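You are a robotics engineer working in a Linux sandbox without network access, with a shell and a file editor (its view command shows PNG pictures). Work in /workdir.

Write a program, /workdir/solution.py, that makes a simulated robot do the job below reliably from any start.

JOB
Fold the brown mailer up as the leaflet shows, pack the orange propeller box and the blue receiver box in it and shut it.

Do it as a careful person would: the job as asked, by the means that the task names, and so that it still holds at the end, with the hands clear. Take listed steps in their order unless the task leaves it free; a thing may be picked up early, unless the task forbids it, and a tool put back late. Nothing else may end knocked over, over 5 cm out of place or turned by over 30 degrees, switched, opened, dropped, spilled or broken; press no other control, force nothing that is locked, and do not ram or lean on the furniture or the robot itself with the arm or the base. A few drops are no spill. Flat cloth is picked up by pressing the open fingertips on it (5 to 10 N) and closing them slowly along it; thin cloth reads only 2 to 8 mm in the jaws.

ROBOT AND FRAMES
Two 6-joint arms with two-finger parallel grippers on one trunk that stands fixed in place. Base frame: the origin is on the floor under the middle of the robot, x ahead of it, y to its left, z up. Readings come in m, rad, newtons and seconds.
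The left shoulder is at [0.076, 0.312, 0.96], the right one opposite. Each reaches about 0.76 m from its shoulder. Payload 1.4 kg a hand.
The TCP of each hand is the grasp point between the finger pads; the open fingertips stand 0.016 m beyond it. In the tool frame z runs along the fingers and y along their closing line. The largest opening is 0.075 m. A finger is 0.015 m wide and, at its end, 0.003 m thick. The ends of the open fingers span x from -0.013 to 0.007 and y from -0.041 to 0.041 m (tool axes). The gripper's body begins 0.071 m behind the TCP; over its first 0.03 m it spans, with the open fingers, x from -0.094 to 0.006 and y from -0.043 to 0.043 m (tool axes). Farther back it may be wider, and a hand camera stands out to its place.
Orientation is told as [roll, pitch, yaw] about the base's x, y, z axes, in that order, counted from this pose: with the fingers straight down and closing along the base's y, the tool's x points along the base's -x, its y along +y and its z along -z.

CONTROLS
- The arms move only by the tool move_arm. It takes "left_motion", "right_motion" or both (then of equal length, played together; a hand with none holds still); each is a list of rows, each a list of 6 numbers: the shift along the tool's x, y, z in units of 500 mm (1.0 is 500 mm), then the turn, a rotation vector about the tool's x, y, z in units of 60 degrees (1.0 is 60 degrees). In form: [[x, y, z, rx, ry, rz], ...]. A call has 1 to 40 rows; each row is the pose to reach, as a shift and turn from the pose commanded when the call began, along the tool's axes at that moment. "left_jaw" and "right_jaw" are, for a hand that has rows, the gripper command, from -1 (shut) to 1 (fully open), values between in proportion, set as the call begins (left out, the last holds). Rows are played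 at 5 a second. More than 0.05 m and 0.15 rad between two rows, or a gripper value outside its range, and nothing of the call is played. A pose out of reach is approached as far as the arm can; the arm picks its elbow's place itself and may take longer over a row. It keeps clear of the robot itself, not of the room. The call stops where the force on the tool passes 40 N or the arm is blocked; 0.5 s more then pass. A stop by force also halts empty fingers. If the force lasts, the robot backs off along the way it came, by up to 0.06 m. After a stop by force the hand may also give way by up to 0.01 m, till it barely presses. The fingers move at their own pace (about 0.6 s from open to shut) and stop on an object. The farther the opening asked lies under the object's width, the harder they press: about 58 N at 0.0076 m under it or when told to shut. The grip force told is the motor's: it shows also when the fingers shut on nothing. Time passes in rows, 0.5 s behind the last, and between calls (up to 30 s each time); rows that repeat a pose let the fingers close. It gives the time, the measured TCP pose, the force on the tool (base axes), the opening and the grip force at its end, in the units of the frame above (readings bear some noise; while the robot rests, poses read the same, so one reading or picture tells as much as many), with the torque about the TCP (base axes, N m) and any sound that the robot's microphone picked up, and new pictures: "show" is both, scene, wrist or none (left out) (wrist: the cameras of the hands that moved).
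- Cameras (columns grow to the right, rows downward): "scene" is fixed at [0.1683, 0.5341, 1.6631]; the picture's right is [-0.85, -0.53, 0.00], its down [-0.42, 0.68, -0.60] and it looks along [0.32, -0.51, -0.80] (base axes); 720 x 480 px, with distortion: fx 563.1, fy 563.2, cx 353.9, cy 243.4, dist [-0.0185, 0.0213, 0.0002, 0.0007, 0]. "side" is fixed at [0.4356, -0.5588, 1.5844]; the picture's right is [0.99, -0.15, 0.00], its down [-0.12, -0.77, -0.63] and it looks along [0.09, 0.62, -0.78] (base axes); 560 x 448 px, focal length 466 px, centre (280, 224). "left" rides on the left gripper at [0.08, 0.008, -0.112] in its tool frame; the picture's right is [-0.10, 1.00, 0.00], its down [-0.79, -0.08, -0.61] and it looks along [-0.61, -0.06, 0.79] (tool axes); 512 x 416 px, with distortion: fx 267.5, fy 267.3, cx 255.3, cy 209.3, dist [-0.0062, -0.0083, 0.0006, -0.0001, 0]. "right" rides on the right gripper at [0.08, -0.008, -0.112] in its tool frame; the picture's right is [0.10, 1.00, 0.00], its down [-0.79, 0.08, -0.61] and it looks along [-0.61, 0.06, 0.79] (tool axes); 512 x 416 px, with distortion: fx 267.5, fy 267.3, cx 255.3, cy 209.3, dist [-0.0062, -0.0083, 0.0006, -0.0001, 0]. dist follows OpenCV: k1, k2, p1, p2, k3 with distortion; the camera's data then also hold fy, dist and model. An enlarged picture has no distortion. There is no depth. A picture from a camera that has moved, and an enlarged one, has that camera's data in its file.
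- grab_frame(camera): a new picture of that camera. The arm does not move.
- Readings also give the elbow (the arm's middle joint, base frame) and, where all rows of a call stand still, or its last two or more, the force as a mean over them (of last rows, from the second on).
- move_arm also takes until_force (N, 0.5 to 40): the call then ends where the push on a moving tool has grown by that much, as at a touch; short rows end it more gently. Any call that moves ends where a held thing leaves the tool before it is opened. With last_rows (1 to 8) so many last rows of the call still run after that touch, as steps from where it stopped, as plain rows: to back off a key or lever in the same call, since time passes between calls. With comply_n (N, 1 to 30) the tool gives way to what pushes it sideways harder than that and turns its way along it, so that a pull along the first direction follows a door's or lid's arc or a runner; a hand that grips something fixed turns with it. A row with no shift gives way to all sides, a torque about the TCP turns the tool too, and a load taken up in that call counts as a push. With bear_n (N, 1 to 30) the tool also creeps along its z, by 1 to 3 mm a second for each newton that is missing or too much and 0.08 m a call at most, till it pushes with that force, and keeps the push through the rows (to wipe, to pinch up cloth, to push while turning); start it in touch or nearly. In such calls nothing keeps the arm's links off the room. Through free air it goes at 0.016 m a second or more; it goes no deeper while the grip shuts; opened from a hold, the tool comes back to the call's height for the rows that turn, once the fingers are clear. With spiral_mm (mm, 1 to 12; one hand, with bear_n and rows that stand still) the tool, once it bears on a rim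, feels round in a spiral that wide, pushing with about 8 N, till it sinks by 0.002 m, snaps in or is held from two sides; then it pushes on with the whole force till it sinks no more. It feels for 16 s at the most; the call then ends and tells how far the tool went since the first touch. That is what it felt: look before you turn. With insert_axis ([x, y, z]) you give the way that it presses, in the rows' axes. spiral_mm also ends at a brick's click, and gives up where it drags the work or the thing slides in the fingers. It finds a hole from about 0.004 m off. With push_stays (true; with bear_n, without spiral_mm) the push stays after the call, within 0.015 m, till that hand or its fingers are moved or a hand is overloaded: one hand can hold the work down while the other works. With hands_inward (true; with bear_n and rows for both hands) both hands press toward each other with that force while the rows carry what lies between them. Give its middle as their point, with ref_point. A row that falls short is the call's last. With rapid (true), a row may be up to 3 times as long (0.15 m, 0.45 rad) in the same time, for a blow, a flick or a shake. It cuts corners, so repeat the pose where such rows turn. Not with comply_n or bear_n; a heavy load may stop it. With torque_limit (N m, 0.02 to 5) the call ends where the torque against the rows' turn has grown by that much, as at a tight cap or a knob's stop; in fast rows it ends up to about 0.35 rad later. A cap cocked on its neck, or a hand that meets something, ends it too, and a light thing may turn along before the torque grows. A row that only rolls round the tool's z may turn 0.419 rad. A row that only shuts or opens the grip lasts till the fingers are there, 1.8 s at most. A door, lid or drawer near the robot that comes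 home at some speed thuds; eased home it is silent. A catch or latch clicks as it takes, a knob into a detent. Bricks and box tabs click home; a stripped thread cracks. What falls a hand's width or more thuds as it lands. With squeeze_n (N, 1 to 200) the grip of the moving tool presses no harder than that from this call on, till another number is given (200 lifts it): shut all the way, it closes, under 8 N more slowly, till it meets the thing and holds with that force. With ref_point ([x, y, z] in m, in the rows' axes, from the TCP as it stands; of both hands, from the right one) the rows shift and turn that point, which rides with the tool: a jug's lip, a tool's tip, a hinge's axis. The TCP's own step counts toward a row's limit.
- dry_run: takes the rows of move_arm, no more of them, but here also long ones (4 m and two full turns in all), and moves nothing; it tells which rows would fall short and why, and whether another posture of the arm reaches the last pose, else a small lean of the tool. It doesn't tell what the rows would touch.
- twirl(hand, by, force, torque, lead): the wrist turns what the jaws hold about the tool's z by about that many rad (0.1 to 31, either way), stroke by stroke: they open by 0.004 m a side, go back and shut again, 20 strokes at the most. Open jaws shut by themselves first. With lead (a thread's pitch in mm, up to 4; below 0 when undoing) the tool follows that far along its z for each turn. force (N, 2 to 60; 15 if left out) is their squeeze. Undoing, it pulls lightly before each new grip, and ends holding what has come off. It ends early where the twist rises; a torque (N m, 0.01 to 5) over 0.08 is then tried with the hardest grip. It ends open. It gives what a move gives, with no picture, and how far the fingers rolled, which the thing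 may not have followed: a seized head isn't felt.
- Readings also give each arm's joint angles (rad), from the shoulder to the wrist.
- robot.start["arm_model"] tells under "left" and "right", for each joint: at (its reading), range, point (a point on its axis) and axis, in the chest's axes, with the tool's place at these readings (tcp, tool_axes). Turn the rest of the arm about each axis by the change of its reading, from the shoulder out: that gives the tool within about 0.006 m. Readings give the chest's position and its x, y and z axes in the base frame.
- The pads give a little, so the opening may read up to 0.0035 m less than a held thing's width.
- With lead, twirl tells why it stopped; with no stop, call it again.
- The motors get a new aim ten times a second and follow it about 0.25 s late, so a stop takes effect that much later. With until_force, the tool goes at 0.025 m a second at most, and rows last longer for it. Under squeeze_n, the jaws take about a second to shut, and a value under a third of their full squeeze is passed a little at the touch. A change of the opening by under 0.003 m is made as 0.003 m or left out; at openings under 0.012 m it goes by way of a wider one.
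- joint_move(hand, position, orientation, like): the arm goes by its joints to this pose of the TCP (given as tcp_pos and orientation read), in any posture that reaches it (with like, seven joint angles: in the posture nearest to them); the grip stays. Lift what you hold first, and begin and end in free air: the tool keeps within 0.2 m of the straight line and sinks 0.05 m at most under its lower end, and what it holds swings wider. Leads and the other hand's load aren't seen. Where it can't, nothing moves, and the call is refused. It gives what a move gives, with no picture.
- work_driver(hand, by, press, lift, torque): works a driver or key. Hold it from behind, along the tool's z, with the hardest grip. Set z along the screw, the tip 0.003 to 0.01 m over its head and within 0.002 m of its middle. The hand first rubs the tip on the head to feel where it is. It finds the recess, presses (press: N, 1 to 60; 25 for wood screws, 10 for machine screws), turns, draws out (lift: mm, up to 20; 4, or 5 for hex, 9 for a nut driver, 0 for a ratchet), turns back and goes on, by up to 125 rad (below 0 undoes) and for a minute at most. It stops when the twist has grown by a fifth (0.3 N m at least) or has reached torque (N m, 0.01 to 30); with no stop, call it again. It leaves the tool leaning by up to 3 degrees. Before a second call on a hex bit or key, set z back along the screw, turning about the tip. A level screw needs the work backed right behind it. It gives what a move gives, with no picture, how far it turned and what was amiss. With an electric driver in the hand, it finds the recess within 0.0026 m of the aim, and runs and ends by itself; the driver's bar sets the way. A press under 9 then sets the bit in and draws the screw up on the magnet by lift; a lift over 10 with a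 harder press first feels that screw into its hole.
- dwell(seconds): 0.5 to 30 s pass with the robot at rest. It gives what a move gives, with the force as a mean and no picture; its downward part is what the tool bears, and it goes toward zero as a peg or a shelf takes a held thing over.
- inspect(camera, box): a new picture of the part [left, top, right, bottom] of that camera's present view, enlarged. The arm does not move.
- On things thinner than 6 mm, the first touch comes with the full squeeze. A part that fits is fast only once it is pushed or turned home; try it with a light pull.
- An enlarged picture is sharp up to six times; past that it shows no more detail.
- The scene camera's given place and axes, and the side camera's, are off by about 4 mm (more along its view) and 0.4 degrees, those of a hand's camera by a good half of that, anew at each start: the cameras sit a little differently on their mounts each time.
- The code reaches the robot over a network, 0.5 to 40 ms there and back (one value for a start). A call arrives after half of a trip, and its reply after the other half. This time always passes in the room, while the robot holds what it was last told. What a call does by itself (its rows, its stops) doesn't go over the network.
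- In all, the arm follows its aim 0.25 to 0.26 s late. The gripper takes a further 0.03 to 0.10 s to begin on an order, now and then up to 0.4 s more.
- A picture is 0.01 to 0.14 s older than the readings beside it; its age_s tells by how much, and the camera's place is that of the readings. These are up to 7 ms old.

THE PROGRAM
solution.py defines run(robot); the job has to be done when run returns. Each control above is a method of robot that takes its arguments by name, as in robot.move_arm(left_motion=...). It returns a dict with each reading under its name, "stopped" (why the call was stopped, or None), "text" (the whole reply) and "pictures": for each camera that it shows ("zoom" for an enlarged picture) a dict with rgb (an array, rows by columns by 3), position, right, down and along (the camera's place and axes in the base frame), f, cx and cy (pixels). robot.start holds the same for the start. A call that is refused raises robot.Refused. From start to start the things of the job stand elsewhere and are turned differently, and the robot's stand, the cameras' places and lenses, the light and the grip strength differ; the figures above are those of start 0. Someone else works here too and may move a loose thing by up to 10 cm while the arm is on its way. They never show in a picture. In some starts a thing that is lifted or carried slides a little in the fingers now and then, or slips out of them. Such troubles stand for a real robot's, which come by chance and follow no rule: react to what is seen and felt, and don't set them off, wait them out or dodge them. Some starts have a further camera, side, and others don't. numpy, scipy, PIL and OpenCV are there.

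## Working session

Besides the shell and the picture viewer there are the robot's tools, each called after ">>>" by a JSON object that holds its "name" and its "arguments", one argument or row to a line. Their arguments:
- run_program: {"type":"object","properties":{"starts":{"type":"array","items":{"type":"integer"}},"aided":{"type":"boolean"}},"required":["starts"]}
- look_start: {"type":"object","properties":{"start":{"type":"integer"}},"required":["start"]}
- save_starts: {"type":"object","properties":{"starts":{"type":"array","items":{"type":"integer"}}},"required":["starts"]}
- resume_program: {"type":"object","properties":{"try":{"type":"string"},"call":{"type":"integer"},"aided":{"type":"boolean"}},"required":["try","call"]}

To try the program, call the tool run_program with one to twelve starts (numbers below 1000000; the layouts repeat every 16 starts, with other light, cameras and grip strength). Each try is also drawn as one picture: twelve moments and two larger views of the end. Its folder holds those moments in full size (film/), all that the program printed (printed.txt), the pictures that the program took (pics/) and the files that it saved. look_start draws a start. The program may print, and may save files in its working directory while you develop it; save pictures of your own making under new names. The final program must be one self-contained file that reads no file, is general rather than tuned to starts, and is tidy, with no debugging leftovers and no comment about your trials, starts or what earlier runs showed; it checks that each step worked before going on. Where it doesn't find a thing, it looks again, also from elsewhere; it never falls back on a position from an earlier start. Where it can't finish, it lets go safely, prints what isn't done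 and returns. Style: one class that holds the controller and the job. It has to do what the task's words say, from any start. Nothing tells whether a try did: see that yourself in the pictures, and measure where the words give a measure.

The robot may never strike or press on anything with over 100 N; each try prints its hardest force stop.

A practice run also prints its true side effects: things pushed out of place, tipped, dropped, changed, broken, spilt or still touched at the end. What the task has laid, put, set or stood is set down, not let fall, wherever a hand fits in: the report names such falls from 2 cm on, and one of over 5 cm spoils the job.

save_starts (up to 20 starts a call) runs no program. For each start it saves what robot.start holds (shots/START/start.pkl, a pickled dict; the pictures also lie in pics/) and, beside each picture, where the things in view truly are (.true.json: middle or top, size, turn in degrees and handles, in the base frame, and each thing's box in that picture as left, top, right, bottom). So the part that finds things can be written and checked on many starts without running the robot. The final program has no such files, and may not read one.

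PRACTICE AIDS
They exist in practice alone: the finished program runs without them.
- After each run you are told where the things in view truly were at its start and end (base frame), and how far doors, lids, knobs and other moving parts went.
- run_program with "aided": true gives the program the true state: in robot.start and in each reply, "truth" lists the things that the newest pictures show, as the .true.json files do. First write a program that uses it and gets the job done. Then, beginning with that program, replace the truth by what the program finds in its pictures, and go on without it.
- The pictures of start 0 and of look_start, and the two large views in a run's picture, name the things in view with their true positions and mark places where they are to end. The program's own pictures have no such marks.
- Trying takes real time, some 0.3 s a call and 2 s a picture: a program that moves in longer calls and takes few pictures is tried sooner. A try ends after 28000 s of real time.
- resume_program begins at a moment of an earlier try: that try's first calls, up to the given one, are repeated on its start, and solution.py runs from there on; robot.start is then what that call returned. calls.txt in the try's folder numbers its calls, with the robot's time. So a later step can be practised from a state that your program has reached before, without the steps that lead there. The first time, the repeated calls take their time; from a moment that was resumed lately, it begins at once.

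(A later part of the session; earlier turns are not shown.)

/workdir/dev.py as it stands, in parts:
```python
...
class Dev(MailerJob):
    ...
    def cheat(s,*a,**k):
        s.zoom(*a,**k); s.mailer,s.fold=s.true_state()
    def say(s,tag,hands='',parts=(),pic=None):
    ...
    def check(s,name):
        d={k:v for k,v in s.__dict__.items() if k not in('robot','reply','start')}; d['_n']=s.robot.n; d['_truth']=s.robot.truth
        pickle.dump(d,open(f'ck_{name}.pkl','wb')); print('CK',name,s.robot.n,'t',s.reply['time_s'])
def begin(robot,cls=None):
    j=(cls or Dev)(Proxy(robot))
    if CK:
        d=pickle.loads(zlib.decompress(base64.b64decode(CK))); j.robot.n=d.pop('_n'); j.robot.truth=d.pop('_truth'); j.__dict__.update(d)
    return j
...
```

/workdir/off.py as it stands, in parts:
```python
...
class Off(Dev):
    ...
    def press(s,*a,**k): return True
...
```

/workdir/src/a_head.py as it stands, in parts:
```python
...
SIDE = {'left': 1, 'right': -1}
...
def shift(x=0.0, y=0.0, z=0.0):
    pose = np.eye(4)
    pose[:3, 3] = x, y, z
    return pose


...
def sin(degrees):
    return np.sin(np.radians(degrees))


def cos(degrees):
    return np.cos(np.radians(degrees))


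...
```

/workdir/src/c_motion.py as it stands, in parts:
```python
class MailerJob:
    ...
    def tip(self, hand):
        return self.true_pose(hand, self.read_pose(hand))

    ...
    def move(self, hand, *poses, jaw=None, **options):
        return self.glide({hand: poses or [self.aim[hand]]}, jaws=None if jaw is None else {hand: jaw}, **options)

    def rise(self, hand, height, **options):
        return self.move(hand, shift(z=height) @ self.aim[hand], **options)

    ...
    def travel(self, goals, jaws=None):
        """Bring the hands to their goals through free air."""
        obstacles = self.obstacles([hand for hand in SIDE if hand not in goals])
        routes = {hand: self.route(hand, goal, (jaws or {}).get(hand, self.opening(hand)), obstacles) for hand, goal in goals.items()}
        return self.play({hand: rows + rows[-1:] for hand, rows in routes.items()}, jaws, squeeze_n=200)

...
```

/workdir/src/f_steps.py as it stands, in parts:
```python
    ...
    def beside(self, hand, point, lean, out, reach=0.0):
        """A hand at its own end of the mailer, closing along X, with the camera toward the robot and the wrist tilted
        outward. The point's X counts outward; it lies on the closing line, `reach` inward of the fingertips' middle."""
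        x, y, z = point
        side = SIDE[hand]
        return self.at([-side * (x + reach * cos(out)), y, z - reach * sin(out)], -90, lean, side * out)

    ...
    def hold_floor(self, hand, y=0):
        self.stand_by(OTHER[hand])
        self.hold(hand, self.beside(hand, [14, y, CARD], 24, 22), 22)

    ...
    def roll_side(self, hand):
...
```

```bash
cd /workdir; cat dev.py mk.py x1.py x3.py sh.py p.sh
```

```text
# ---- development harness
import pickle, base64, zlib, time
from scipy.spatial import cKDTree
np.set_printoptions(precision=1,suppress=True,linewidth=200)
class Proxy:
    def __init__(s,r,n=0): s._r=r; s.n=n; s.start=r.start; s.Refused=r.Refused; s.truth={}; s.note(r.start)
    def note(s,o):
        for t in o.get('truth',[]) if isinstance(o,dict) else []: s.truth[t['name']]=t
    def __getattr__(s,k):
        f=getattr(s._r,k)
        def g(**kw):
            s.n+=1; o=f(**kw); s.note(o)
            if k=='move_arm':
                if o['stopped']: print('STOP',s.n,o['stopped'][:150])
                elif not o['text'].startswith('time_s'): print('NOTE',s.n,o['text'].split('time_s')[0][:250])
                for w in ('click','thud','crack','sound'):
                    if w in o['text']: i=o['text'].find(w); print('SOUND',s.n,o['text'][max(0,i-30):i+50].replace('\n',' ')); break
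            return o
        return g
def tname(n):
    return 'brown mailer '+{'front':'front wall','back':'back wall','tuck':'tuck flap'}.get(n,n).replace('outer','outer wall').replace('inner','inner wall').replace(' top',' wall top').replace('wing','lid wing')
def _box(lo,hi,st):
    g=[np.linspace(a,b,max(2,int(np.ceil((b-a)/st))+1)) for a,b in zip(lo,hi)]
    P=np.stack(np.meshgrid(*g,indexing='ij'),-1).reshape(-1,3); return P[((P==lo)|(P==hi)).any(1)]
def _cyl(a,b,r,st):
    a,b=np.array(a,float),np.array(b,float); d=b-a; L=np.linalg.norm(d); d/=L
    u=np.cross(d,[.3,.5,.81]); u/=np.linalg.norm(u); v=np.cross(d,u); t=np.linspace(0,2*np.pi,int(2*np.pi*r/st)+1)[:-1]
    ring=np.outer(np.cos(t),u)+np.outer(np.sin(t),v)
    return np.vstack([a+d*s+ring*r for s in np.linspace(0,L,int(L/st)+2)]+[a+ring[::2]*r/2,b+ring[::2]*r/2,[a,b]])
def _fing():
    P=[]
    for d in np.r_[0,3,7,np.arange(12,85,6)]:
        x0=np.interp(d,[0,16,40,58,68,72,90],[-8,-20,-40,-60,-90,-95,-95]); x1=np.interp(d,[0,30],[4.5,6]); t=np.interp(d,[0,30,75,90],[3,9.5,25,25])
        for x in np.linspace(x0,x1,int((x1-x0)/7)+2):
            tt=3+(t-3)*np.clip((x-x0)/(-20-x0+1e-9),.45,1) if x<-20 else t
            P+=[(x,0,-d),(x,tt,-d)]+([(x,tt/2,-d)] if tt>10 and x in(x0,x1) else [])
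    return np.array(P)
_F=_fing()
_B={sg:np.vstack([_box([-94,-43,-101],[6,43,-87],10),_cyl([-48,0,-101],[-48,0,-206],30,11),_box([-104,-15,-128],[-80,15,-91],10),_box([-15,-6+8*sg,-135],[66,6+8*sg,-123],12),_box([66,-13+8*sg,-146],[97,13+8*sg,-115],10)]) for sg in(1,-1)}
def cloud(j,h,T,w,arm=True):
    P=apply(T,np.vstack([_F+[0,w/2,0],(_F+[0,w/2,0])*[1,-1,1],_B[SIDE[h]]]))
    if not arm: return P
    S,E,G,W,_=j.links(h,j.solve(h,T)[0]); y=S[:3,1]; A=lambda F,*p:apply(F,p)
    return np.vstack([P,_cyl(A(G,25,0,-74),A(G,90,0,-74),33,14),_cyl(A(G,35,0,-44),G[:3,3],30,16),_cyl(G[:3,3]-y*42,G[:3,3]+y*42,36,16),_cyl(G[:3,3],A(E,-60,0,0),36,20),_cyl(E[:3,3]-y*50,E[:3,3]+y*50,50,22)])
def pframes(ang):
    T={}
    for n,(par,c,a,_) in PANELS.items():
        H=turn('z',a)@shift(c); T[n]=shift(z=.75) if par is None else T[par]@H@turn('y',-ang.get(n,0))@inv(H)
    return T
def polydist(P,poly):
    a=poly[:,:2]; b=np.roll(a,-1,0); d=b-a; v=P[:,None,:2]-a
    t=np.clip((v*d).sum(-1)/(d*d).sum(-1),0,1); e=np.linalg.norm(v-t[...,None]*d,axis=-1).min(1)
    cr=((a[:,1]>P[:,None,1])!=(b[:,1]>P[:,None,1]))&(v[...,0]<v[...,1]*d[:,0]/(d[:,1]+1e-12))
    return np.hypot(np.where(cr.sum(1)%2,0,e),P[:,2])
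def shelfgap(P):
    e=np.stack([P[:,0]-172,P[:,2]-155],1); return (np.linalg.norm(np.maximum(e,0),axis=1)+np.minimum(e.max(1),0)).min()
def cardgap(j,P,ang,lim=12):
    T=pframes(ang); g={n:polydist(apply(inv(j.mailer@T[n]),P),PANELS[n][3]).min() for n in PANELS}
    return {n:round(float(v)) for n,v in g.items() if v<lim}
class Dev(MailerJob):
    AIDED=True; CHECK=True
    def play(s,paths,jaws=None,**o):
        if s.CHECK:
            n=max(map(len,paths.values())); w={h:(jaws or {}).get(h,s.opening(h)) for h in SIDE}; lo=dict(gap=999,shelf=999,slack=9)
            for i in sorted({*range(0,n,3),n-1}):
                T={h:paths[h][min(i,len(paths[h])-1)] if h in paths else s.aim[h] for h in SIDE}
                P={h:cloud(s,h,T[h],w[h]) for h in SIDE}
                lo['gap']=min(lo['gap'],cKDTree(P['left']).query(P['right'][::2],distance_upper_bound=40)[0].min())
                for h in paths: lo['shelf']=min(lo['shelf'],shelfgap(P[h])); lo['slack']=min(lo['slack'],s.joints_for(h,T[h])[1])
            if lo['gap']<12 or lo['shelf']<3 or lo['slack']<.02: print('WARN',s.robot.n+1,list(paths),{k:round(float(v),2) for k,v in lo.items()})
        return MailerJob.play(s,paths,jaws,**o)
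    def usecal(s,st):
        for h in SIDE:
            c=CAL[st,h]; tool=shift(z=-16)@twist(np.r_[np.array(c['tp'])*1000,c['tr']])@shift(z=16)
            s.error[h]=np.r_[c['off'],c['sag'],untwist(tool),np.array(c['bp'])*1000,c['br']]; s.aim[h]=s.true_pose(h,s.command[h])
    def zoom(s,p=(0,0,30),half=150,cam=None):
        cam=cam or getattr(s,'CAM','scene'); pics=s.__dict__.setdefault('_pics',{})
        if cam not in pics: pics[cam]={k:v for k,v in s.robot.grab_frame(camera=cam)['pictures'][cam].items() if k!='rgb'}
        c=pics[cam]; d=(apply(s.mailer,p)+[0,0,740])/1000-c['position']; z=d@c['along']; u,v=c['f']*(d@c['right'])/z+c['cx'],c['f']*(d@c['down'])/z+c['cy']; r=c['f']*half/1000/z
        W,H=(720,480) if cam=='scene' else (560,448)
        return s.robot.inspect(camera=cam,box=[int(max(0,u-r)),int(max(0,v-r)),int(min(W,u+r)),int(min(H,v+r))])
    def true_state(s):
        t=s.robot.truth; m=t['brown mailer']
        return shift(m['centre'][0]*1000,m['centre'][1]*1000)@turn('z',m['yaw']),{n:t[tname(n)]['now'] if tname(n) in t else 0. for n in PANELS}
    def cheat(s,*a,**k):
        s.zoom(*a,**k); s.mailer,s.fold=s.true_state()
    def say(s,tag,hands='',parts=(),pic=None):
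        if pic is not None: s.zoom(*pic)
        out=[s.robot.n,tag]
        for h in SIDE:
            if h[0] in hands:
                p=s.local_tip(h)[:3,3]; out+=[h[0],p,'e',p-(inv(s.mailer)@s.aim[h])[:3,3],'F',(s.mailer[:3,:3].T@s.reply[h+'_force']).round(),'w',round(s.opening(h),1)]
        if parts and 'brown mailer' in s.robot.truth:
            M,f=s.true_state(); D=inv(s.mailer)@M; out+=[[f[n] for n in parts],D[:2,3].round(),round(heading(D[:,0])),s.robot.truth['brown mailer']['tilt']]
        print(*out)
    def check(s,name):
        d={k:v for k,v in s.__dict__.items() if k not in('robot','reply','start')}; d['_n']=s.robot.n; d['_truth']=s.robot.truth
        pickle.dump(d,open(f'ck_{name}.pkl','wb')); print('CK',name,s.robot.n,'t',s.reply['time_s'])
def begin(robot,cls=None):
    j=(cls or Dev)(Proxy(robot))
    if CK:
        d=pickle.loads(zlib.decompress(base64.b64decode(CK))); j.robot.n=d.pop('_n'); j.robot.truth=d.pop('_truth'); j.__dict__.update(d)
    return j
Dev.look=lambda s,*a:s.cheat((0,0,50),230)
import sys,glob,base64,zlib,pickle,os
a=sys.argv[1:]
s=''.join(open(f).read() for f in sorted(glob.glob('src/*.py')) if a and not f.endswith('z_run.py') or not a)
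if a:
    ck=''
    if len(a)>1:
        d=glob.glob(f'runs/{a[1]}*')[0]; b=open(f'{d}/ck_{a[2]}.pkl','rb').read(); ck=base64.b64encode(zlib.compress(b)).decode()
        print('try',os.path.basename(d),'call',pickle.loads(b)['_n'])
    s+='\n'+open('calc.py').read()+f'CK={ck!r}\n'+open('dev.py').read()+open(a[0]).read()
open('solution.py','w').write(s); compile(s,'s','exec')
def go(j):
    j.mailer,j.fold=j.true_state(); j.mat=(265,-85)
    j.park('left','right')
    j.slide_blank(shift(395,-90)); j.check('placed')
    j.park('left'); j.loosen('front',-25,57.2,15); j.park('right'); j.cheat()
    j.loosen('tuck',0,52.8,15); j.say('loose','',['front','tuck','lid','back'],((0,200,0),100)); j.cheat(); j.check('looseA')
    j.fold_front(); j.park('left'); j.cheat(); j.check('front')
    j.fold_back(); j.check('back')
    j.cheat(); j.steer(shift(410,-90)@turn('z',-90)); j.say('steered','',['front','back','lid']); j.check('B')
    for h in SIDE:
        j.stand_by(OTHER[h])
        j.loosen(h+' inner',15*SIDE[h],56.1,20); j.say('loose','',[h+' '+n for n in ('outer','top','inner')],((-SIDE[h]*150,0,0),100)); j.cheat()
    j.check('loose')
    for h in SIDE:
        j.hold_floor(OTHER[h],-20); j.cheat()
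        j.fold_ear(h,'back',146); j.cheat(); j.fold_ear(h,'front',146)
    j.check('ears')
    for h in ('right','left'):
        j.hold_floor(OTHER[h]); j.cheat(); j.raise_side(h)
    j.check('raised')
    j.cheat((110,0,30)); j.cheat((-110,0,30)); j.level_ears('left'); j.check('level'); j.roll_side('left'); j.check('rolled')
def run(robot):
    j=begin(robot); j.usecal(2); go(j)
def go(j):
    j.cheat((110,0,30)); j.cheat((-110,0,30)); j.square_wall('left','front'); j.cheat(); j.square_wall('left','back'); 
    j.cheat((-110,0,30)); j.check('level')
    j.roll_side('left'); j.check('rolled')
def run(robot): go(begin(robot))
import sys
from util import *
d=sorted(glob.glob('runs/*'))[-1] if sys.argv[1]=='-' else glob.glob(f'runs/{sys.argv[1]}*')[0]
fs=sorted(glob.glob(d+'/pics/*'+(sys.argv[5] if len(sys.argv)>5 else '')+'*.png')); sel=[fs[i] for i in eval(sys.argv[2])] if sys.argv[2][0]=='[' else eval('fs['+sys.argv[2]+']'); print([os.path.basename(f) for f in sel])
px=int(sys.argv[4]) if len(sys.argv)>4 else 400
ims=[Image.open(f).convert('RGB') for f in sel]; ims=[np.array(i.resize((px,int(px*i.height/i.width)),Image.LANCZOS)) for i in ims]
sheet(ims,int(sys.argv[3]),'v/a.png')
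d=$(ls -d /workdir/runs/* | tail -1); n=$(wc -c < $d/printed.txt); echo $d; [ $n -gt 2900 ] && head -c $((n-2850)) $d/printed.txt | cut -c1-${1:-170}; true
```

```bash
cd /workdir; cat runs/047_start2/printed.txt | cut -c1-220; ls runs/047_start2 runs/047_start2/pics; python sh.py 047 '-9:' 3 420
```

```text
242 level l [-88.  -18.4  28.2] e [-3.6 -7.8  2.6] F [-2. -4.  2.] w 1.5 [91.1, 86.0, 92.1, 72.7] [-1.  1.] 0 0
245 levelled [88.2, 86.0, 92.0, 72.7] [-1.  1.] 0 0
251 level l [-84.5  19.9  30.2] e [-0.   9.3  4.5] F [1. 3. 2.] w 1.5 [88.2, 90.5, 92.0, 86.4] [-0.  1.] 0 0
254 levelled [88.2, 86.0, 92.0, 86.4] [-1.  1.] 0 0
CK level 255 t 462.4
260 roll l [-72.2   0.7  47.4] e [1.2 0.7 2.8] F [-2. -1.  0.] w 49.8 [90.4, 16.8, 88.4, 89.8, 89.9, 92.0, 86.1] [0. 0.] 0 0
264 w20 l [-77.7   0.9  31.7] e [-4.1  0.9  2.2] F [-2. -1.  2.] w 20.1 [90.4, 13.6, 139.0, 89.9, 89.9, 91.6, 86.0] [0. 0.] 0 0
266 down l [-79.1   1.1  24.2] e [1.9 1.1 4.2] F [-2. -1.  3.] w 20.1 [90.4, 17.9, 139.5, 90.0, 90.0, 91.6, 86.0] [0. 0.] 0 0
268 shut l [-85.4   1.8  22.2] e [-2.4  1.8  2.2] F [0. 1. 0.] w 5.3 [90.5, 52.0, 127.5, 89.9, 89.9, 91.5, 86.1] [0. 0.] 0 0
270 z12 l [-85.6   1.   20.5] e [-2.6  1.   8.5] F [-2. -2. 11.] w 5.3 [90.5, 52.9, 126.6] [0. 0.] 0 0
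272 z4 l [-86.8   1.1  18.5] e [-3.8  1.1 14.5] F [-2. -4. 24.] w 5.3 [90.4, 53.8, 125.7] [0. 0.] 0 0
275 off l [-87.1   0.4  90.2] e [-0.3 -0.7 -0.3] F [-1. -0. -1.] w 30.4 [51.6, 27.6, 76.5, 88.3, 86.0, 91.5, 86.1] [-0.  1.] 0 0
CK rolled 275 t 486.5
runs/047_start2:
calls.txt
ck_level.pkl
ck_rolled.pkl
film
film.png
pics
printed.txt
solution.py

runs/047_start2/pics:
275_zoom.json
275_zoom.png
276_zoom.json
276_zoom.png
277_zoom.json
277_zoom.png
282_zoom.json
282_zoom.png
285_zoom.json
285_zoom.png
286_zoom.json
286_zoom.png
292_zoom.json
292_zoom.png
295_zoom.json
295_zoom.png
296_zoom.json
296_zoom.png
301_zoom.json
301_zoom.png
305_zoom.json
305_zoom.png
307_zoom.json
307_zoom.png
309_zoom.json
309_zoom.png
311_zoom.json
311_zoom.png
313_zoom.json
313_zoom.png
317_zoom.json
317_zoom.png
['295_zoom.png', '296_zoom.png', '301_zoom.png', '305_zoom.png', '307_zoom.png', '309_zoom.png', '311_zoom.png', '313_zoom.png', '317_zoom.png']
```

View /workdir/v/a.png

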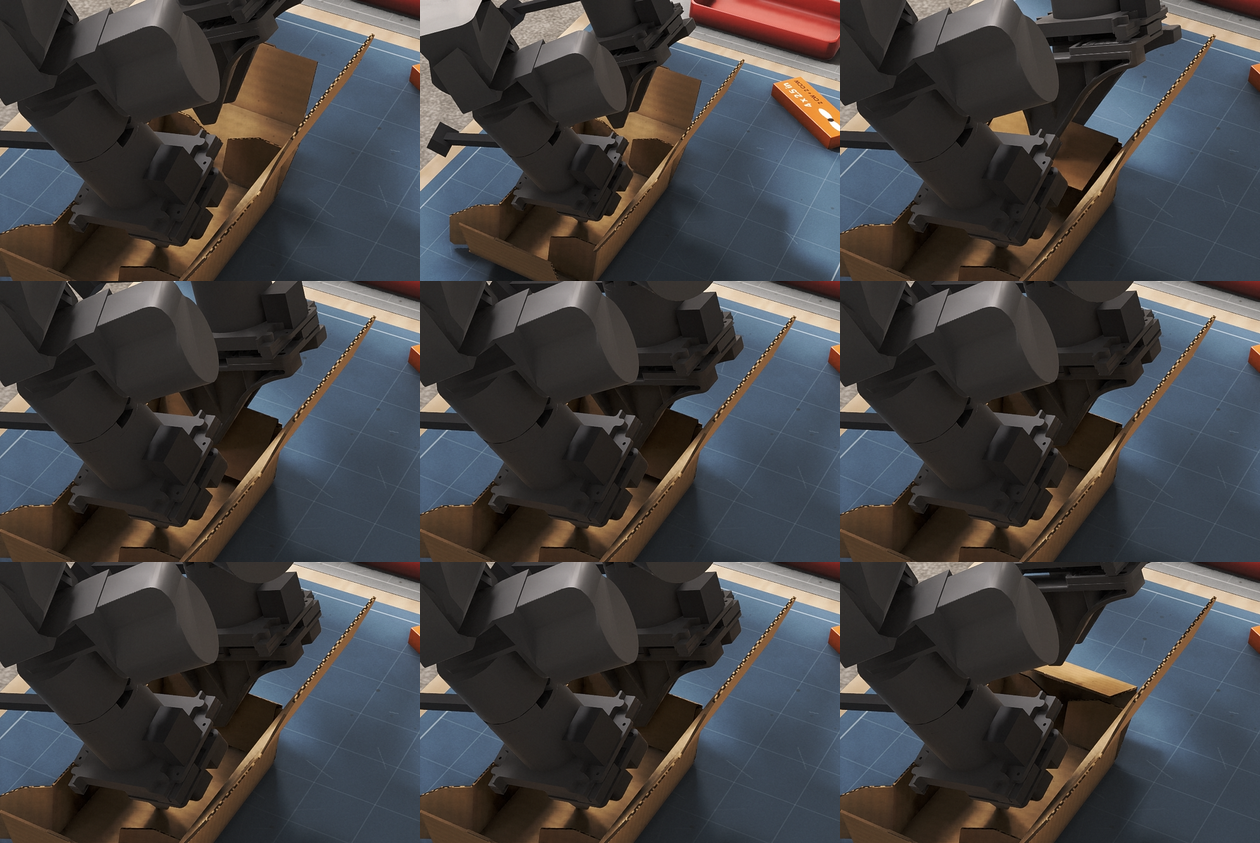

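```bash
cd /workdir; for r in 040 041 042 043 044 045 046; do echo == $r; grep -E "loose|raised|roll|w20|down|shut|z[0-9]| off l| w[0-9]" runs/${r}_start2/printed.txt | grep -v CK | cut -c1-170; done; python - <<'E'
import json
t=json.load(open('/workdir/shots/2/pics/000_scene.true.json')) if False else None
import glob
f=glob.glob('/workdir/shots/2/**/*scene*.true.json',recursive=True)[0]
t=json.load(open(f))
for x in (t if isinstance(t,list) else t.get('things',t)):
    if 'left' in x['name'] or x['name']=='brown mailer' or 'inside' in x['name']: print(x)
E
```

```text
== 040
153 loose [0.0, -1.5, 10.2] [ 0. -1.] 0 0
173 loose [0.1, -0.9, 7.1] [-3.  1.] 0 0
186 ear off l [-101.6  -25.1   71.4] e [-0.3 -1.8 -0.6] F [ 1.  0. -0.] w 0.0 [88.4, 1.8] [-2. 15.] -11 0
193 ear off l [-102.1   28.8   70.8] e [-0.8 -0.8 -1.2] F [ 0.  1. -0.] w 0.0 [72.4, -0.5] [-2. 15.] -11 0
== 041
== 042
238 raised r [168. -11. 106.] e [-0.5 -0.8 -0.8] F [-1. -0. -1.] w 36.1 [39.4, 1.4, 28.9, 73.3, 75.6, 77.5, 64.3] [1. 1.] 0 0
254 raised l [-169.3   -9.3  107.8] e [-0.8  1.   1. ] F [0. 1. 1.] w 36.1 [40.9, 1.4, 20.6, 73.3, 70.4, 76.2, 64.4] [-1.  1.] 0 0
259 roll1 l [-92.7  -0.8  75.2] e [-2.  -0.8 -0.1] F [-1. -1.  0.] w 60.0 [90.5, 8.6, 36.0, 90.3, 90.2, 75.8, 64.3] [0. 0.] 0 0
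261 roll2 l [-71.3  -0.1  47.5] e [ 0.7 -0.1  3.2] F [-1.  0.  2.] w 60.0 [98.5, 30.0, 61.3, 123.0, 109.2, 76.2, 64.9] [-1.  0.] 0 0
263 roll w50 l [-70.5   0.6  46.6] e [1.1 0.6 3.2] F [-2. -1.  1.] w 50.2 [94.1, 30.4, 72.0, 105.8, 99.3, 76.0, 64.9] [-1.  0.] 0 0
265 roll w40 l [-69.5   0.4  41.3] e [0.1 0.4 2.3] F [-2. -1.  2.] w 39.9 [91.2, 29.7, 87.5, 93.6, 93.0, 76.0, 64.9] [-1.  0.] 0 0
267 roll w30 l [-72.8   0.4  35.7] e [-3.   0.4  2. ] F [-4. -2.  0.] w 30.0 [92.4, 27.2, 107.6, 98.5, 95.4, 75.8, 64.9] [-1.  0.] 0 0
269 roll w20 l [-77.5   0.3  33.3] e [-4.9  0.3  4.6] F [-1.  0.  8.] w 20.9 [90.7, 30.4, 119.7, 91.6, 91.3, 75.8, 64.8] [-1.  0.] 0 0
271 shut l [-85.6   0.8  30.7] e [-2.6  0.8  8.7] F [-4. -3. 11.] w 6.5 [90.2, 50.3, 126.5, 89.7, 89.9, 76.2, 65.1] [-1.  0.] -1 0
274 off l [-83.9  -3.   81.1] e [-0.9 -3.  -0.9] F [-1. -0.  0.] w 30.4 [60.9, 22.9, 74.3, 80.3, 74.9, 76.3, 65.1] [-1.  1.] 0 0
== 043
264 w20 l [-77.9   0.2  36.9] e [-2.9  0.2  4.8] F [-2. -1.  7.] w 20.5 [90.6, 22.2, 124.2, 91.1, 90.9, 76.3, 64.7] [-1.  0.] 0 0
266 shut l [-81.6   0.9  36.4] e [1.4 0.9 4.4] F [-3. -2.  2.] w 16.0 [90.0, 34.4, 122.0, 89.5, 89.6, 76.5, 64.7] [-1.  0.] 0 0
268 z24 l [-83.1   1.3  34.2] e [-0.1  1.3 10.2] F [-0. -2. 15.] w 14.4 [89.9, 39.8, 120.5] [-1.  0.] -1 0
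270 z18 l [-84.9   1.   31.5] e [-1.9  1.  13.5] F [-5. -4. 23.] w 12.2 [89.8, 45.2, 119.8] [-1.  0.] -1 0
272 z12 l [-86.3   1.9  27.7] e [-3.3  1.9 15.7] F [-5. -6. 23.] w 9.5 [90.0, 51.0, 120.7] [-1.  1.] -1 0
274 z6 l [-86.8   2.6  19.7] e [-3.8  2.6 13.7] F [-4. -3. 21.] w 6.5 [90.1, 55.4, 123.1] [-1.  1.] -1 0
276 z0 l [-87.2   3.1  15.2] e [-4.2  3.1 15.2] F [-4. -4. 24.] w 6.1 [90.0, 57.2, 122.3] [-1.  1.] -1 0
279 off l [-87.8   1.9  76.8] e [-0.6 -1.1 -0.5] F [ 2.  2. -1.] w 30.0 [59.0, 28.9, 74.2, 80.8, 74.0, 78.4, 65.5] [-4.  1.] 0 0
== 044
60 loose [11.1, 9.3, 0.1, -0.1] [1. 4.] -1 0
77 front off l [ 1.9 29.2  1.3] e [ 1.9 -6.8 11.4] F [-1.  4. 11.] w 0.0 r [-20.5 -55.7  93.4] e [-0.6 -1.  -1.7] F [-0.  0. -1.] w 24.3 [96.2, -39.9] [ 1. -7.] 0 0
137 loose [0.1, -1.2, 7.1] [1. 1.] 0 0
157 loose [-0.0, 1.2, 2.6] [4. 0.] 0 0
222 raised r [168.  -11.4 104.5] e [-0.6 -1.1 -2.3] F [ 0. -1. -0.] w 36.1 [37.9, 24.0, 7.9, -59.1, 89.8, 84.9, 72.6] [1. 1.] 0 0
235 raised l [-169.1   -9.7  107.7] e [-0.5  0.6  0.9] F [ 0.  0. -2.] w 36.1 [38.0, 3.5, 23.5, 83.0, 86.0, 84.9, 72.7] [-1. -0.] 0 0
256 roll l [-76.3  -0.9  86.1] e [-1.3 -0.9 39.6] F [0. 1. 0.] w 60.0 [38.0, 3.5, 23.4, 83.0, 86.0, 84.9, 72.7] [-1.  1.] 0 0
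261 w20 l [-74.2  -0.5  69.5] e [-0.6 -0.5 40.1] F [-2. -0. -0.] w 20.1 [38.0, 3.5, 23.4, 83.0, 86.0, 84.9, 72.7] [-2.  1.] 0 0
263 down l [-81.8   0.   58.8] e [-0.8  0.  38.8] F [1. 2. 0.] w 20.1 [38.0, 3.5, 23.4, 83.0, 86.0, 84.9, 72.7] [-2.  1.] 0 0
265 shut l [-84.2  -0.3  58. ] e [-1.2 -0.3 38. ] F [ 0. -1.  0.] w 0.0 [38.0, 3.5, 23.4, 83.0, 86.0, 84.9, 72.7] [-2.  2.] 0 0
267 z12 l [-83.8  -0.   52.1] e [-0.8 -0.  40.1] F [-1. -0.  0.] w 0.0 [38.0, 3.5, 23.4] [-2.  2.] 0 0
269 z4 l [-83.9   0.1  44.1] e [-0.9  0.1 40.1] F [ 1. -0.  1.] w 0.0 [38.0, 3.5, 23.4] [-2.  2.] 0 0
272 off l [-84.8  -0.8 153.4] e [-0.9 -0.9 37.3] F [-1. -0. -0.] w 30.0 [38.0, 3.5, 23.4, 83.0, 86.0, 84.9, 72.7] [-2.  2.] 0 0
== 045
261 roll l [-72.8   0.5  47.1] e [0.5 0.5 2.4] F [-3. -3.  2.] w 50.2 [92.3, 18.5, 85.9, 98.4, 94.7, 76.3, 64.6] [-1.  0.] 0 0
276 roll l [-72.3   1.1  47.7] e [1.  1.1 3. ] F [ 0. -0.  1.] w 50.2 [89.9, 17.1, 89.4, 89.5, 89.5, 76.2, 64.6] [2. 1.] 0 0
280 w20 l [-70.4   0.2  35.9] e [3.3 0.2 6.5] F [-2. -2.  7.] w 20.5 [90.2, 20.6, 126.1, 89.7, 89.8, 76.4, 64.7] [8. 1.] 0 0
282 down l [-72.8   2.9  29.8] e [8.2 2.9 9.8] F [-1. -1.  9.] w 20.5 [90.0, 30.1, 122.7, 89.5, 89.6, 76.5, 64.8] [8. 1.] 0 0
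284 shut l [-77.    3.1  27.9] e [6.  3.1 7.9] F [-1. -3.  8.] w 12.2 [90.0, 44.7, 122.4, 89.5, 89.5, 76.9, 64.9] [8. 1.] 0 0
286 z12 l [-79.2   2.6  25.3] e [ 3.8  2.6 13.3] F [-3. -4. 17.] w 6.8 [90.1, 52.6, 123.9] [8. 1.] 0 0
288 z4 l [-80.6   2.   21.4] e [ 2.4  2.  17.4] F [-5. -8. 30.] w 6.1 [90.0, 55.6, 122.6] [8. 1.] 0 0
291 off l [-80.6   0.3  93.4] e [ 0.  -1.8  0.1] F [-1. -1. -1.] w 30.0 [83.8, 28.9, 87.7, 87.7, 86.5, 77.0, 65.4] [-13.  -7.] 0 14
309 roll r [72.3  0.4 46.3] e [-1.1  0.4  1.6] F [ 1. -0.  1.] w 49.8 [92.1, 11.7, 97.4, 96.5, 94.5, 74.0, 66.8] [1. 1.] 0 0
313 w20 r [77.3  0.5 33.8] e [3.6 0.5 4.4] F [ 2. -1. 10.] w 22.0 [90.0, 26.0, 123.0, 89.5, 89.5, 74.0, 66.8] [1. 1.] 0 0
315 down r [79.1  2.2 27. ] e [-1.9  2.2  7. ] F [ 1. -5. 19.] w 21.7 [89.8, 36.4, 119.0, 89.4, 89.5, 74.2, 66.9] [1. 1.] 0 0
317 shut r [83.5  2.7 24.8] e [0.5 2.7 4.8] F [ 2. -3. 11.] w 12.5 [90.0, 46.5, 122.3, 89.5, 89.5, 74.6, 67.0] [1. 1.] 0 0
319 z12 r [86.1  2.4 20.8] e [3.1 2.4 8.8] F [ 3. -5. 26.] w 5.7 [90.1, 54.3, 125.3] [1. 1.] 0 0
321 z4 r [86.6  0.7 15.3] e [ 3.6  0.7 11.3] F [ 4. -8. 35.] w 5.7 [90.0, 56.0, 123.6] [1. 1.] 0 0
== 046
261 roll l [-73.    0.9  47.2] e [0.3 0.9 2.5] F [-2. -2.  2.] w 50.2 [90.0, 16.0, 89.5, 89.5, 89.7, 84.8, 73.3] [-1.  1.] 1 0
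265 w20 l [-77.8   1.   35.1] e [-4.1  1.   5.7] F [-2.  0.  8.] w 21.3 [90.2, 24.9, 122.2, 89.7, 89.9, 84.7, 73.4] [-1.  1.] 1 0
267 down l [-79.9   2.8  29.3] e [1.1 2.8 9.3] F [-0. -0. 11.] w 21.3 [89.8, 35.0, 118.7, 89.5, 89.4, 84.7, 73.7] [-1.  1.] 0 0
269 shut l [-86.1   2.5  26.5] e [-3.1  2.5  6.5] F [-1. -2.  6.] w 5.7 [90.4, 50.9, 127.8, 89.8, 90.0, 84.7, 74.1] [-1.  1.] 0 0
271 z12 l [-86.9   2.4  24.4] e [-3.9  2.4 12.4] F [-2. -3. 20.] w 5.7 [90.3, 53.4, 125.7] [-1.  1.] 0 0
273 z4 l [-87.4   1.9  22.2] e [-4.4  1.9 18.2] F [-5. -6. 29.] w 5.7 [90.2, 55.1, 124.3] [-1.  1.] 0 0
276 off l [-86.7   1.5  92.7] e [ 0.7 -0.4 -1.5] F [ 0.  0. -0.] w 29.6 [51.3, 27.4, 72.8, 83.0, 86.0, 84.9, 75.0] [-3.  2.] 1 0
{'name': 'brown mailer', 'centre': [0.392, -0.06, 0.741], 'size': [0.171, 0.102, 0.002], 'yaw': -84.0, 'tilt': 0, 'foot_top_z': [0.74, 0.742], 'box': [341, 220, 433, 295]}
{'name': 'brown mailer inside', 'top': [0.396, -0.06, 0.742], 'size': [0.132, 0.076], 'yaw': -84.0}
```

```bash
cd /workdir; ls v old pics | head -80; ls runs
```

```text
old:
e1.py
e10.py
e2.py
e3.py
e4.py
e5.py
e6.py
e7.py
e8.py
e9.py
kin.py
ov1.py
t1.py
t2.py
t3.py

pics:

v:
a.png
all0.png
all1.png
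b.png
c.png
002_start0
003_start2
004_start10
004_start15
004_start2
005_start15
006_start2
007_start2
008_start2
009_start2
010_start2
011_start2
012_start2
013_start2
014_start2
015_start2
016_start2
017_start2
018_start2
019_start2
020_start2
021_start2
022_start2
023_start2
024_start2
025_start2
026_start2
027_start2
028_start2
029_start2
030_start2
031_start2
032_start2
033_start2
034_start2
035_start2
036_start2
037_start2
038_start2
039_start2
040_start2
041_start2
042_start2
043_start2
044_start2
045_start2
046_start2
047_start2
```

```bash
cd /workdir; cat > x3.py <<'E'
def go(j):
    j.rise('right',40); j.hold_floor('left'); j.cheat((110,0,30)); j.check('heldL')
    j.roll_side('right'); j.check('rolled')
def run(robot): go(begin(robot))
E
python mk.py x3.py 047 level
```

```text
try 047_start2 call 255
```

>>> {"name": "resume_program", "arguments": {
  "try": "047_start2",
  "call": 255,
  "aided": true
}}

```text
start 2: the program ran to its end; ended at 498 s after 32 calls; force stops 0; side effects: spares mailer is still touched; picture: runs/048_start2/film.png
truly, at the start (base frame, m): brown mailer middle [0.392, -0.06, 0.741], turned -84.0 degrees; orange propeller box middle [0.579, 0.179, 0.748], turned 143.0 degrees; brown mailer inside top [0.396, -0.06, 0.742], turned -84.0 degrees; blue receiver box middle [0.53, -0.328, 0.748], turned -76.0 degrees; arm middle [0.406, 0.555, 0.763], turned -140.0 degrees; gold thumb nut middle [0.459, 0.546, 0.768], turned -90.0 degrees; top deck middle [0.459, 0.6, 0.766], turned -90.0 degrees; carbon bottom plate middle [0.459, 0.6, 0.754], turned -90.0 degrees; scrap tray middle [0.469, 0.345, 0.755], turned -90.0 degrees; arm middle [0.512, 0.555, 0.763], turned -40.0 degrees; arm middle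 [0.406, 0.645, 0.763], turned 140.0 degrees; gold thumb nut middle [0.459, 0.654, 0.768], turned -90.0 degrees; quadcopter motor middle [0.334, -0.57, 0.754], turned 30.0 degrees; quadcopter motor middle [0.334, -0.635, 0.754], turned -50.0 degrees; yellow flight battery middle [0.409, -0.565, 0.75], turned -78.0 degrees; arm middle [0.512, 0.645, 0.763], turned 40.0 degrees
truly, at the end (base frame, m): brown mailer middle [0.44, -0.107, 0.741], turned -91.0 degrees; orange propeller box middle [0.579, 0.179, 0.748], turned 143.0 degrees; brown mailer inside top [0.444, -0.107, 0.742], turned -91.0 degrees; blue receiver box middle [0.53, -0.328, 0.748], turned -76.0 degrees; brown mailer right wall top middle [0.439, -0.191, 0.798], turned to 81.2 degrees (shut 90.0, open 0.0); brown mailer front wall middle [0.388, -0.106, 0.769], turned to 89.0 degrees (shut 90.0, open 0.0); brown mailer back wall middle [0.493, -0.108, 0.769], turned to 85.4 degrees (shut 90.0, open 0.0); brown mailer right inner wall middle [0.439, -0.188, 0.771], turned to 98.0 degrees (shut 90.0, open 0.0); brown mailer right outer wall middle [0.439, -0.193, 0.77], turned to 89.5 degrees (shut 90.0, open 0.0); brown mailer left front ear middle [0.412, -0.021, 0.768], turned to 84.4 degrees (shut 90.0, open 0.0); brown mailer right back ear middle [0.47, -0.191, 0.77], turned to 89.4 degrees (shut 90.0, open 0.0); brown mailer left back ear middle [0.472, -0.023, 0.77], turned to 85.9 degrees (shut 90.0, open 0.0); brown mailer right lid wing middle [0.517, -0.207, 0.843], turned to 0.1 degrees (shut 90.0, open 0.0); brown mailer left outer wall middle [0.441, 0.002, 0.758], turned to 36.2 degrees (shut 90.0, open 0.0); brown mailer right front ear middle [0.368, -0.201, 0.767], turned to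 -58.9 degrees (shut 90.0, open 0.0); brown mailer lid middle [0.518, -0.108, 0.842], turned to -22.3 degrees (shut 90.0, open 0.0)
truly, parts that move: brown mailer front wall turns from 90 (shut) to 0 (open) degrees: 84.9 at the start, 84.8 to 92.1 on the way, 89 at the end; brown mailer left inner wall turns from 90 (shut) to 0 (open) degrees: 23.5 at the start, 23.4 to 23.5 on the way, 23.4 at the end; brown mailer back wall turns from 90 (shut) to 0 (open) degrees: 72.7 at the start, 72.7 to 86.4 on the way, 85.4 at the end; brown mailer right back ear turns from 90 (shut) to 0 (open) degrees: 89.8 at the start, 89.4 to 105.6 on the way, 89.4 at the end; brown mailer right outer wall turns from 90 (shut) to 0 (open) degrees: 36.9 at the start, 35.7 to 91.4 on the way, 89.5 at the end; brown mailer left wall top turns from 90 (shut) to 0 (open) degrees: 3.5 at the start, 3.3 to 3.5 on the way, 3.3 at the end; brown mailer right front ear turns from 90 (shut) to 0 (open) degrees: -59 at the start, -59 to -58.9 on the way, -58.9 at the end; brown mailer left front ear turns from 90 (shut) to 0 (open) degrees: 83 at the start, 83 to 91.1 on the way, 84.4 at the end
CK heldL 267 t 475.0
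272 roll r [71.4 -0.7 46.2] e [-1.9 -0.7  1.5] F [ 1. -1.  1.] w 50.5 [91.2, 82.5, 21.7, -58.9, 105.6, 89.0, 84.9] [-0.  0.] 0 0
276 w20 r [77.9  0.8 31.9] e [4.2 0.8 2.5] F [ 3. -1.  3.] w 19.8 [90.7, 95.4, 60.5, -58.9, 93.7, 89.0, 85.0] [-0.  0.] 0 0
278 down r [79.6  0.8 21.4] e [-1.4  0.8  1.4] F [-1.  0.  2.] w 19.8 [89.5, 97.4, 65.1, -58.9, 90.5, 89.0, 85.2] [-0.  0.] 0 0
280 shut r [85.2  0.7 21.6] e [2.2 0.7 1.6] F [ 2. -0.  3.] w 5.7 [90.2, 72.9, 107.4, -58.9, 89.7, 89.0, 85.4] [-0.  0.] 0 0
282 z12 r [85.2  0.4 19.4] e [2.2 0.4 7.4] F [ 2. -3. 20.] w 5.7 [90.4, 73.3, 107.0] [1. 0.] 0 0
284 z4 r [86.4 -1.2 14.2] e [ 3.4 -1.2 10.2] F [ 2. -7. 29.] w 6.1 [90.4, 80.4, 100.0] [1. 0.] 0 0
287 off r [87.9 -2.4 84.7] e [ 1.5 -1.2 -1.5] F [ 0.  1. -2.] w 30.0 [89.5, 81.2, 98.0, -58.9, 89.4, 89.0, 85.4] [1. 1.] 0 0
CK rolled 287 t 497.9
```

```bash
cd /workdir; tail -22 runs/048_start2/calls.txt | cut -c1-260; cat > x3.py <<'E'
def go(j):
    hand='right'
    def on_inner(outer, rolled, radius, out, width, behind=2.0):
            slope = outer + rolled; top=min(90,rolled*.8)
            x = 86 + 57 * cos(outer) + 4.7 * cos(outer + top) + radius * cos(slope) + behind * sin(slope)
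            z = 0.75 + 57 * sin(outer) + 4.7 * sin(outer + top) + radius * sin(slope) - behind * cos(slope)
            return j.beside(hand, [x, 0, z], 21, out, width / 2)
    self=j
    P=[hand+' '+n for n in ('outer','top','inner','back ear')]; Z=((-SIDE[hand]*80,0,50),110)
    outer, rolled = self.fold[hand + ' outer'], self.fold[hand + ' top'] + self.fold[hand + ' inner']
    start = on_inner(outer, rolled, 38, 30, 60, 24)
    self.travel({hand: start @ shift(z=-30)}, {hand: 60})
    self.move(hand, start, on_inner(outer + 10, rolled + 5, 38, 30, 60, 8), on_inner(72, 35, 37, 28, 60, 4),
              on_inner(86, 50, 36, 26, 60), pace=8)
    self.move(hand, on_inner(92, 65, 35, 24, 60), on_inner(93, 80, 34, 22, 60), on_inner(93, 98, 33, 19, 60), pace=6)
    self.move(hand, on_inner(91, 108, 33, 16, 50), jaw=50, pace=6)
    for rolled, out, width in ((120, 13, 40), (135, 9, 30), (152, 5, 20)):
        self.move(hand, on_inner(91, rolled, 33, out, width), jaw=width, pace=6)
    self.say('w20',hand[0],P,Z)
    self.move(hand, self.beside(hand, [79, 0, 12], 21, 0), pace=4)
    self.say('down',hand[0],P,Z); j.check('down')
    for w,x in ((16,80),(12,82),(8,83),(5,83)):
        self.move(hand, self.beside(hand, [x, 0, 12], 21, 0), jaw=w, pace=6, rest=4)
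        print(repr(j.reply['text'][-260:]) if w==8 else '', [k for k in j.reply if 'sound' in k])
        self.say('w%d'%w,hand[0],P,Z)
    self.move(hand, jaw=30, rest=3)
    self.say('open',hand[0],P,Z)
    self.rise(hand, 70)
    self.say('off',hand[0],P,Z)
    j.robot.grab_frame(camera='right')
def run(robot): go(begin(robot))
E
python mk.py x3.py 048 heldL
```

```text
266 475.0 s move_arm
267 475.0 s inspect
268 477.4 s move_arm
269 482.1 s move_arm
270 484.2 s move_arm
271 485.2 s move_arm
272 485.2 s inspect
273 486.1 s move_arm
274 487.3 s move_arm
275 488.4 s move_arm
276 488.4 s inspect
277 489.8 s move_arm
278 489.8 s inspect
279 492.3 s move_arm
280 492.3 s inspect
281 493.6 s move_arm
282 493.7 s inspect
283 495.0 s move_arm
284 495.0 s inspect
285 496.4 s move_arm
286 497.9 s move_arm
287 497.9 s inspect
try 048_start2 call 267
```

>>> {"name": "resume_program", "arguments": {
  "try": "048_start2",
  "call": 267,
  "aided": true
}}

```text
start 2: the program ran to its end; ended at 501 s after 23 calls; force stops 0; side effects: spares mailer is still touched; picture: runs/049_start2/film.png
truly, at the start (base frame, m): brown mailer middle [0.392, -0.06, 0.741], turned -84.0 degrees; orange propeller box middle [0.579, 0.179, 0.748], turned 143.0 degrees; brown mailer inside top [0.396, -0.06, 0.742], turned -84.0 degrees; blue receiver box middle [0.53, -0.328, 0.748], turned -76.0 degrees; arm middle [0.406, 0.555, 0.763], turned -140.0 degrees; gold thumb nut middle [0.459, 0.546, 0.768], turned -90.0 degrees; top deck middle [0.459, 0.6, 0.766], turned -90.0 degrees; carbon bottom plate middle [0.459, 0.6, 0.754], turned -90.0 degrees; scrap tray middle [0.469, 0.345, 0.755], turned -90.0 degrees; arm middle [0.512, 0.555, 0.763], turned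 -40.0 degrees; arm middle [0.406, 0.645, 0.763], turned 140.0 degrees; gold thumb nut middle [0.459, 0.654, 0.768], turned -90.0 degrees; quadcopter motor middle [0.334, -0.57, 0.754], turned 30.0 degrees; quadcopter motor middle [0.334, -0.635, 0.754], turned -50.0 degrees; yellow flight battery middle [0.409, -0.565, 0.75], turned -78.0 degrees; arm middle [0.512, 0.645, 0.763], turned 40.0 degrees
truly, at the end (base frame, m): brown mailer middle [0.44, -0.107, 0.741], turned -91.0 degrees; orange propeller box middle [0.579, 0.179, 0.748], turned 143.0 degrees; brown mailer inside top [0.444, -0.107, 0.742], turned -91.0 degrees; blue receiver box middle [0.53, -0.328, 0.748], turned -76.0 degrees; brown mailer right inner wall middle [0.439, -0.201, 0.798], turned to 58.1 degrees (shut 90.0, open 0.0); brown mailer front wall middle [0.389, -0.107, 0.769], turned to 89.0 degrees (shut 90.0, open 0.0); brown mailer back wall middle [0.493, -0.108, 0.77], turned to 85.5 degrees (shut 90.0, open 0.0); brown mailer right wall top middle [0.438, -0.228, 0.788], turned to 54.9 degrees (shut 90.0, open 0.0); brown mailer right back ear middle [0.47, -0.192, 0.769], turned to 87.6 degrees (shut 90.0, open 0.0); brown mailer right outer wall middle [0.439, -0.211, 0.763], turned to 51.4 degrees (shut 90.0, open 0.0); brown mailer left front ear middle [0.412, -0.021, 0.768], turned to 84.4 degrees (shut 90.0, open 0.0); brown mailer left back ear middle [0.472, -0.023, 0.769], turned to 85.8 degrees (shut 90.0, open 0.0); brown mailer right lid wing middle [0.517, -0.207, 0.843], turned to 0.1 degrees (shut 90.0, open 0.0); brown mailer left outer wall middle [0.442, 0.002, 0.758], turned to 35.9 degrees (shut 90.0, open 0.0); brown mailer right front ear middle [0.368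, -0.201, 0.767], turned to -58.9 degrees (shut 90.0, open 0.0); brown mailer lid middle [0.518, -0.109, 0.842], turned to -22.2 degrees (shut 90.0, open 0.0)
truly, parts that move: brown mailer front wall turns from 90 (shut) to 0 (open) degrees: 92 at the start, 89 to 92 on the way, 89 at the end; brown mailer left front ear turns from 90 (shut) to 0 (open) degrees: 88.2 at the start, 84.4 to 88.2 on the way, 84.4 at the end; brown mailer back wall turns from 90 (shut) to 0 (open) degrees: 86.4 at the start, 83.8 to 86.4 on the way, 85.5 at the end; brown mailer left back ear turns from 90 (shut) to 0 (open) degrees: 86 at the start, 85.8 to 86 on the way, 85.8 at the end; brown mailer left inner wall turns from 90 (shut) to 0 (open) degrees: 23.4 at the start, 23.4 to 23.4 on the way, 23.4 at the end; brown mailer left wall top turns from 90 (shut) to 0 (open) degrees: 3.5 at the start, 3.3 to 3.5 on the way, 3.3 at the end; brown mailer left outer wall turns from 90 (shut) to 0 (open) degrees: 37.9 at the start, 35.9 to 37.9 on the way, 35.9 at the end; brown mailer right back ear turns from 90 (shut) to 0 (open) degrees: 89.8 at the start, 87.6 to 101.3 on the way, 87.6 at the end
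275 w20 r [77.9  0.6 30. ] e [4.4 0.6 1.7] F [ 2. -1.  1.] w 19.8 [90.4, 99.8, 57.3, 90.0] [-0.  0.] 0 0
277 down r [78.6  1.5 16.4] e [-0.4  1.5  4.4] F [ 1. -0.  9.] w 20.5 [90.2, 101.5, 60.5, 89.7] [-0.  0.] 0 0
CK down 277 t 491.2
 []
279 w16 r [79.7  1.6 16.2] e [-0.3  1.6  4.2] F [ 2. -1. 13.] w 17.9 [90.6, 90.2, 75.0, 93.4] [-0.  0.] 0 0
STOP 280 stopped in row 5 (right hand): the held thing left the tool; the commanded pose is now the measured one
 []
281 w12 r [84.3  0.6 14.2] e [0. 0. 0.] F [ 0. -1. -0.] w 11.8 [89.4, 74.9, 100.3, 89.4] [1. 1.] 0 0
"[0.312, 0.564, 0.0, 2.021, 0.166, 1.679, 0.316]\nright_elbow: [0.2128, -0.2509, 1.183]\nright joints allow a turn about the tool's z of: [1.745, -0.698]\nchest position: [-0.0, 0.0001, 0.9599]\nchest axes: [[1.0, 0.0, 0.0001], [0.0, 1.0, 0.0], [-0.0001, 0.0, 1.0]]" []
283 w8 r [84.9 -0.6 12.6] e [ 1.9 -0.6  0.6] F [ 0. -0.  2.] w 8.0 [90.5, 72.1, 106.1, 91.3] [1. 1.] 0 0
 []
285 w5 r [85.4 -0.6 12.3] e [ 2.4 -0.6  0.3] F [-0.  1.  0.] w 6.1 [90.3, 71.7, 108.5, 89.8] [1. 1.] 0 0
287 open r [82.6 -0.7 12.2] e [-0.4 -0.7  0.2] F [ 0. -0.  1.] w 30.0 [88.8, 75.1, 89.1, 89.3] [1. 1.] 0 0
289 off r [81.5 -1.3 80.4] e [-1.5 -1.3 -1.6] F [-1.  0. -1.] w 30.0 [51.4, 54.9, 58.1, 87.6] [1. 1.] 0 0
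```

```bash
cd /workdir; cat > x3.py <<'E'
def go(j):
    hand='right'; self=j
    P=[hand+' '+n for n in ('outer','top','inner','back ear')]; Z=((-SIDE[hand]*80,0,50),110)
    self.move(hand, self.beside(hand, [81, 0, 30], 21, 0), pace=6)
    self.move(hand, self.beside(hand, [84, 0, 30], 21, 0), jaw=0, pace=6, rest=6, squeeze_n=14)
    self.say('shut',hand[0],P,Z)
    for z in (22,14,8):
        self.move(hand, self.beside(hand, [84, 0, z], 21, 0), pace=3)
        self.say('z%d'%z,hand[0],P[:3],Z)
    self.move(hand, shift(z=1) @ self.tip(hand), jaw=30, rest=3, squeeze_n=200)
    self.rise(hand, 70)
    self.say('off',hand[0],P,Z)
    self.move(hand, self.beside(hand, [83, 0, 66], 10, 0), jaw=0, rest=4)
    for f in (8,16,24,32):
        self.press([hand],f); self.say('f%d'%f,hand[0],P[:3],Z)
    self.rise(hand, 40)
    self.say('off',hand[0],P,Z)
    j.robot.grab_frame(camera='right')
def run(robot): go(begin(robot))
E
python mk.py x3.py 049 down
```

```text
try 049_start2 call 277
```

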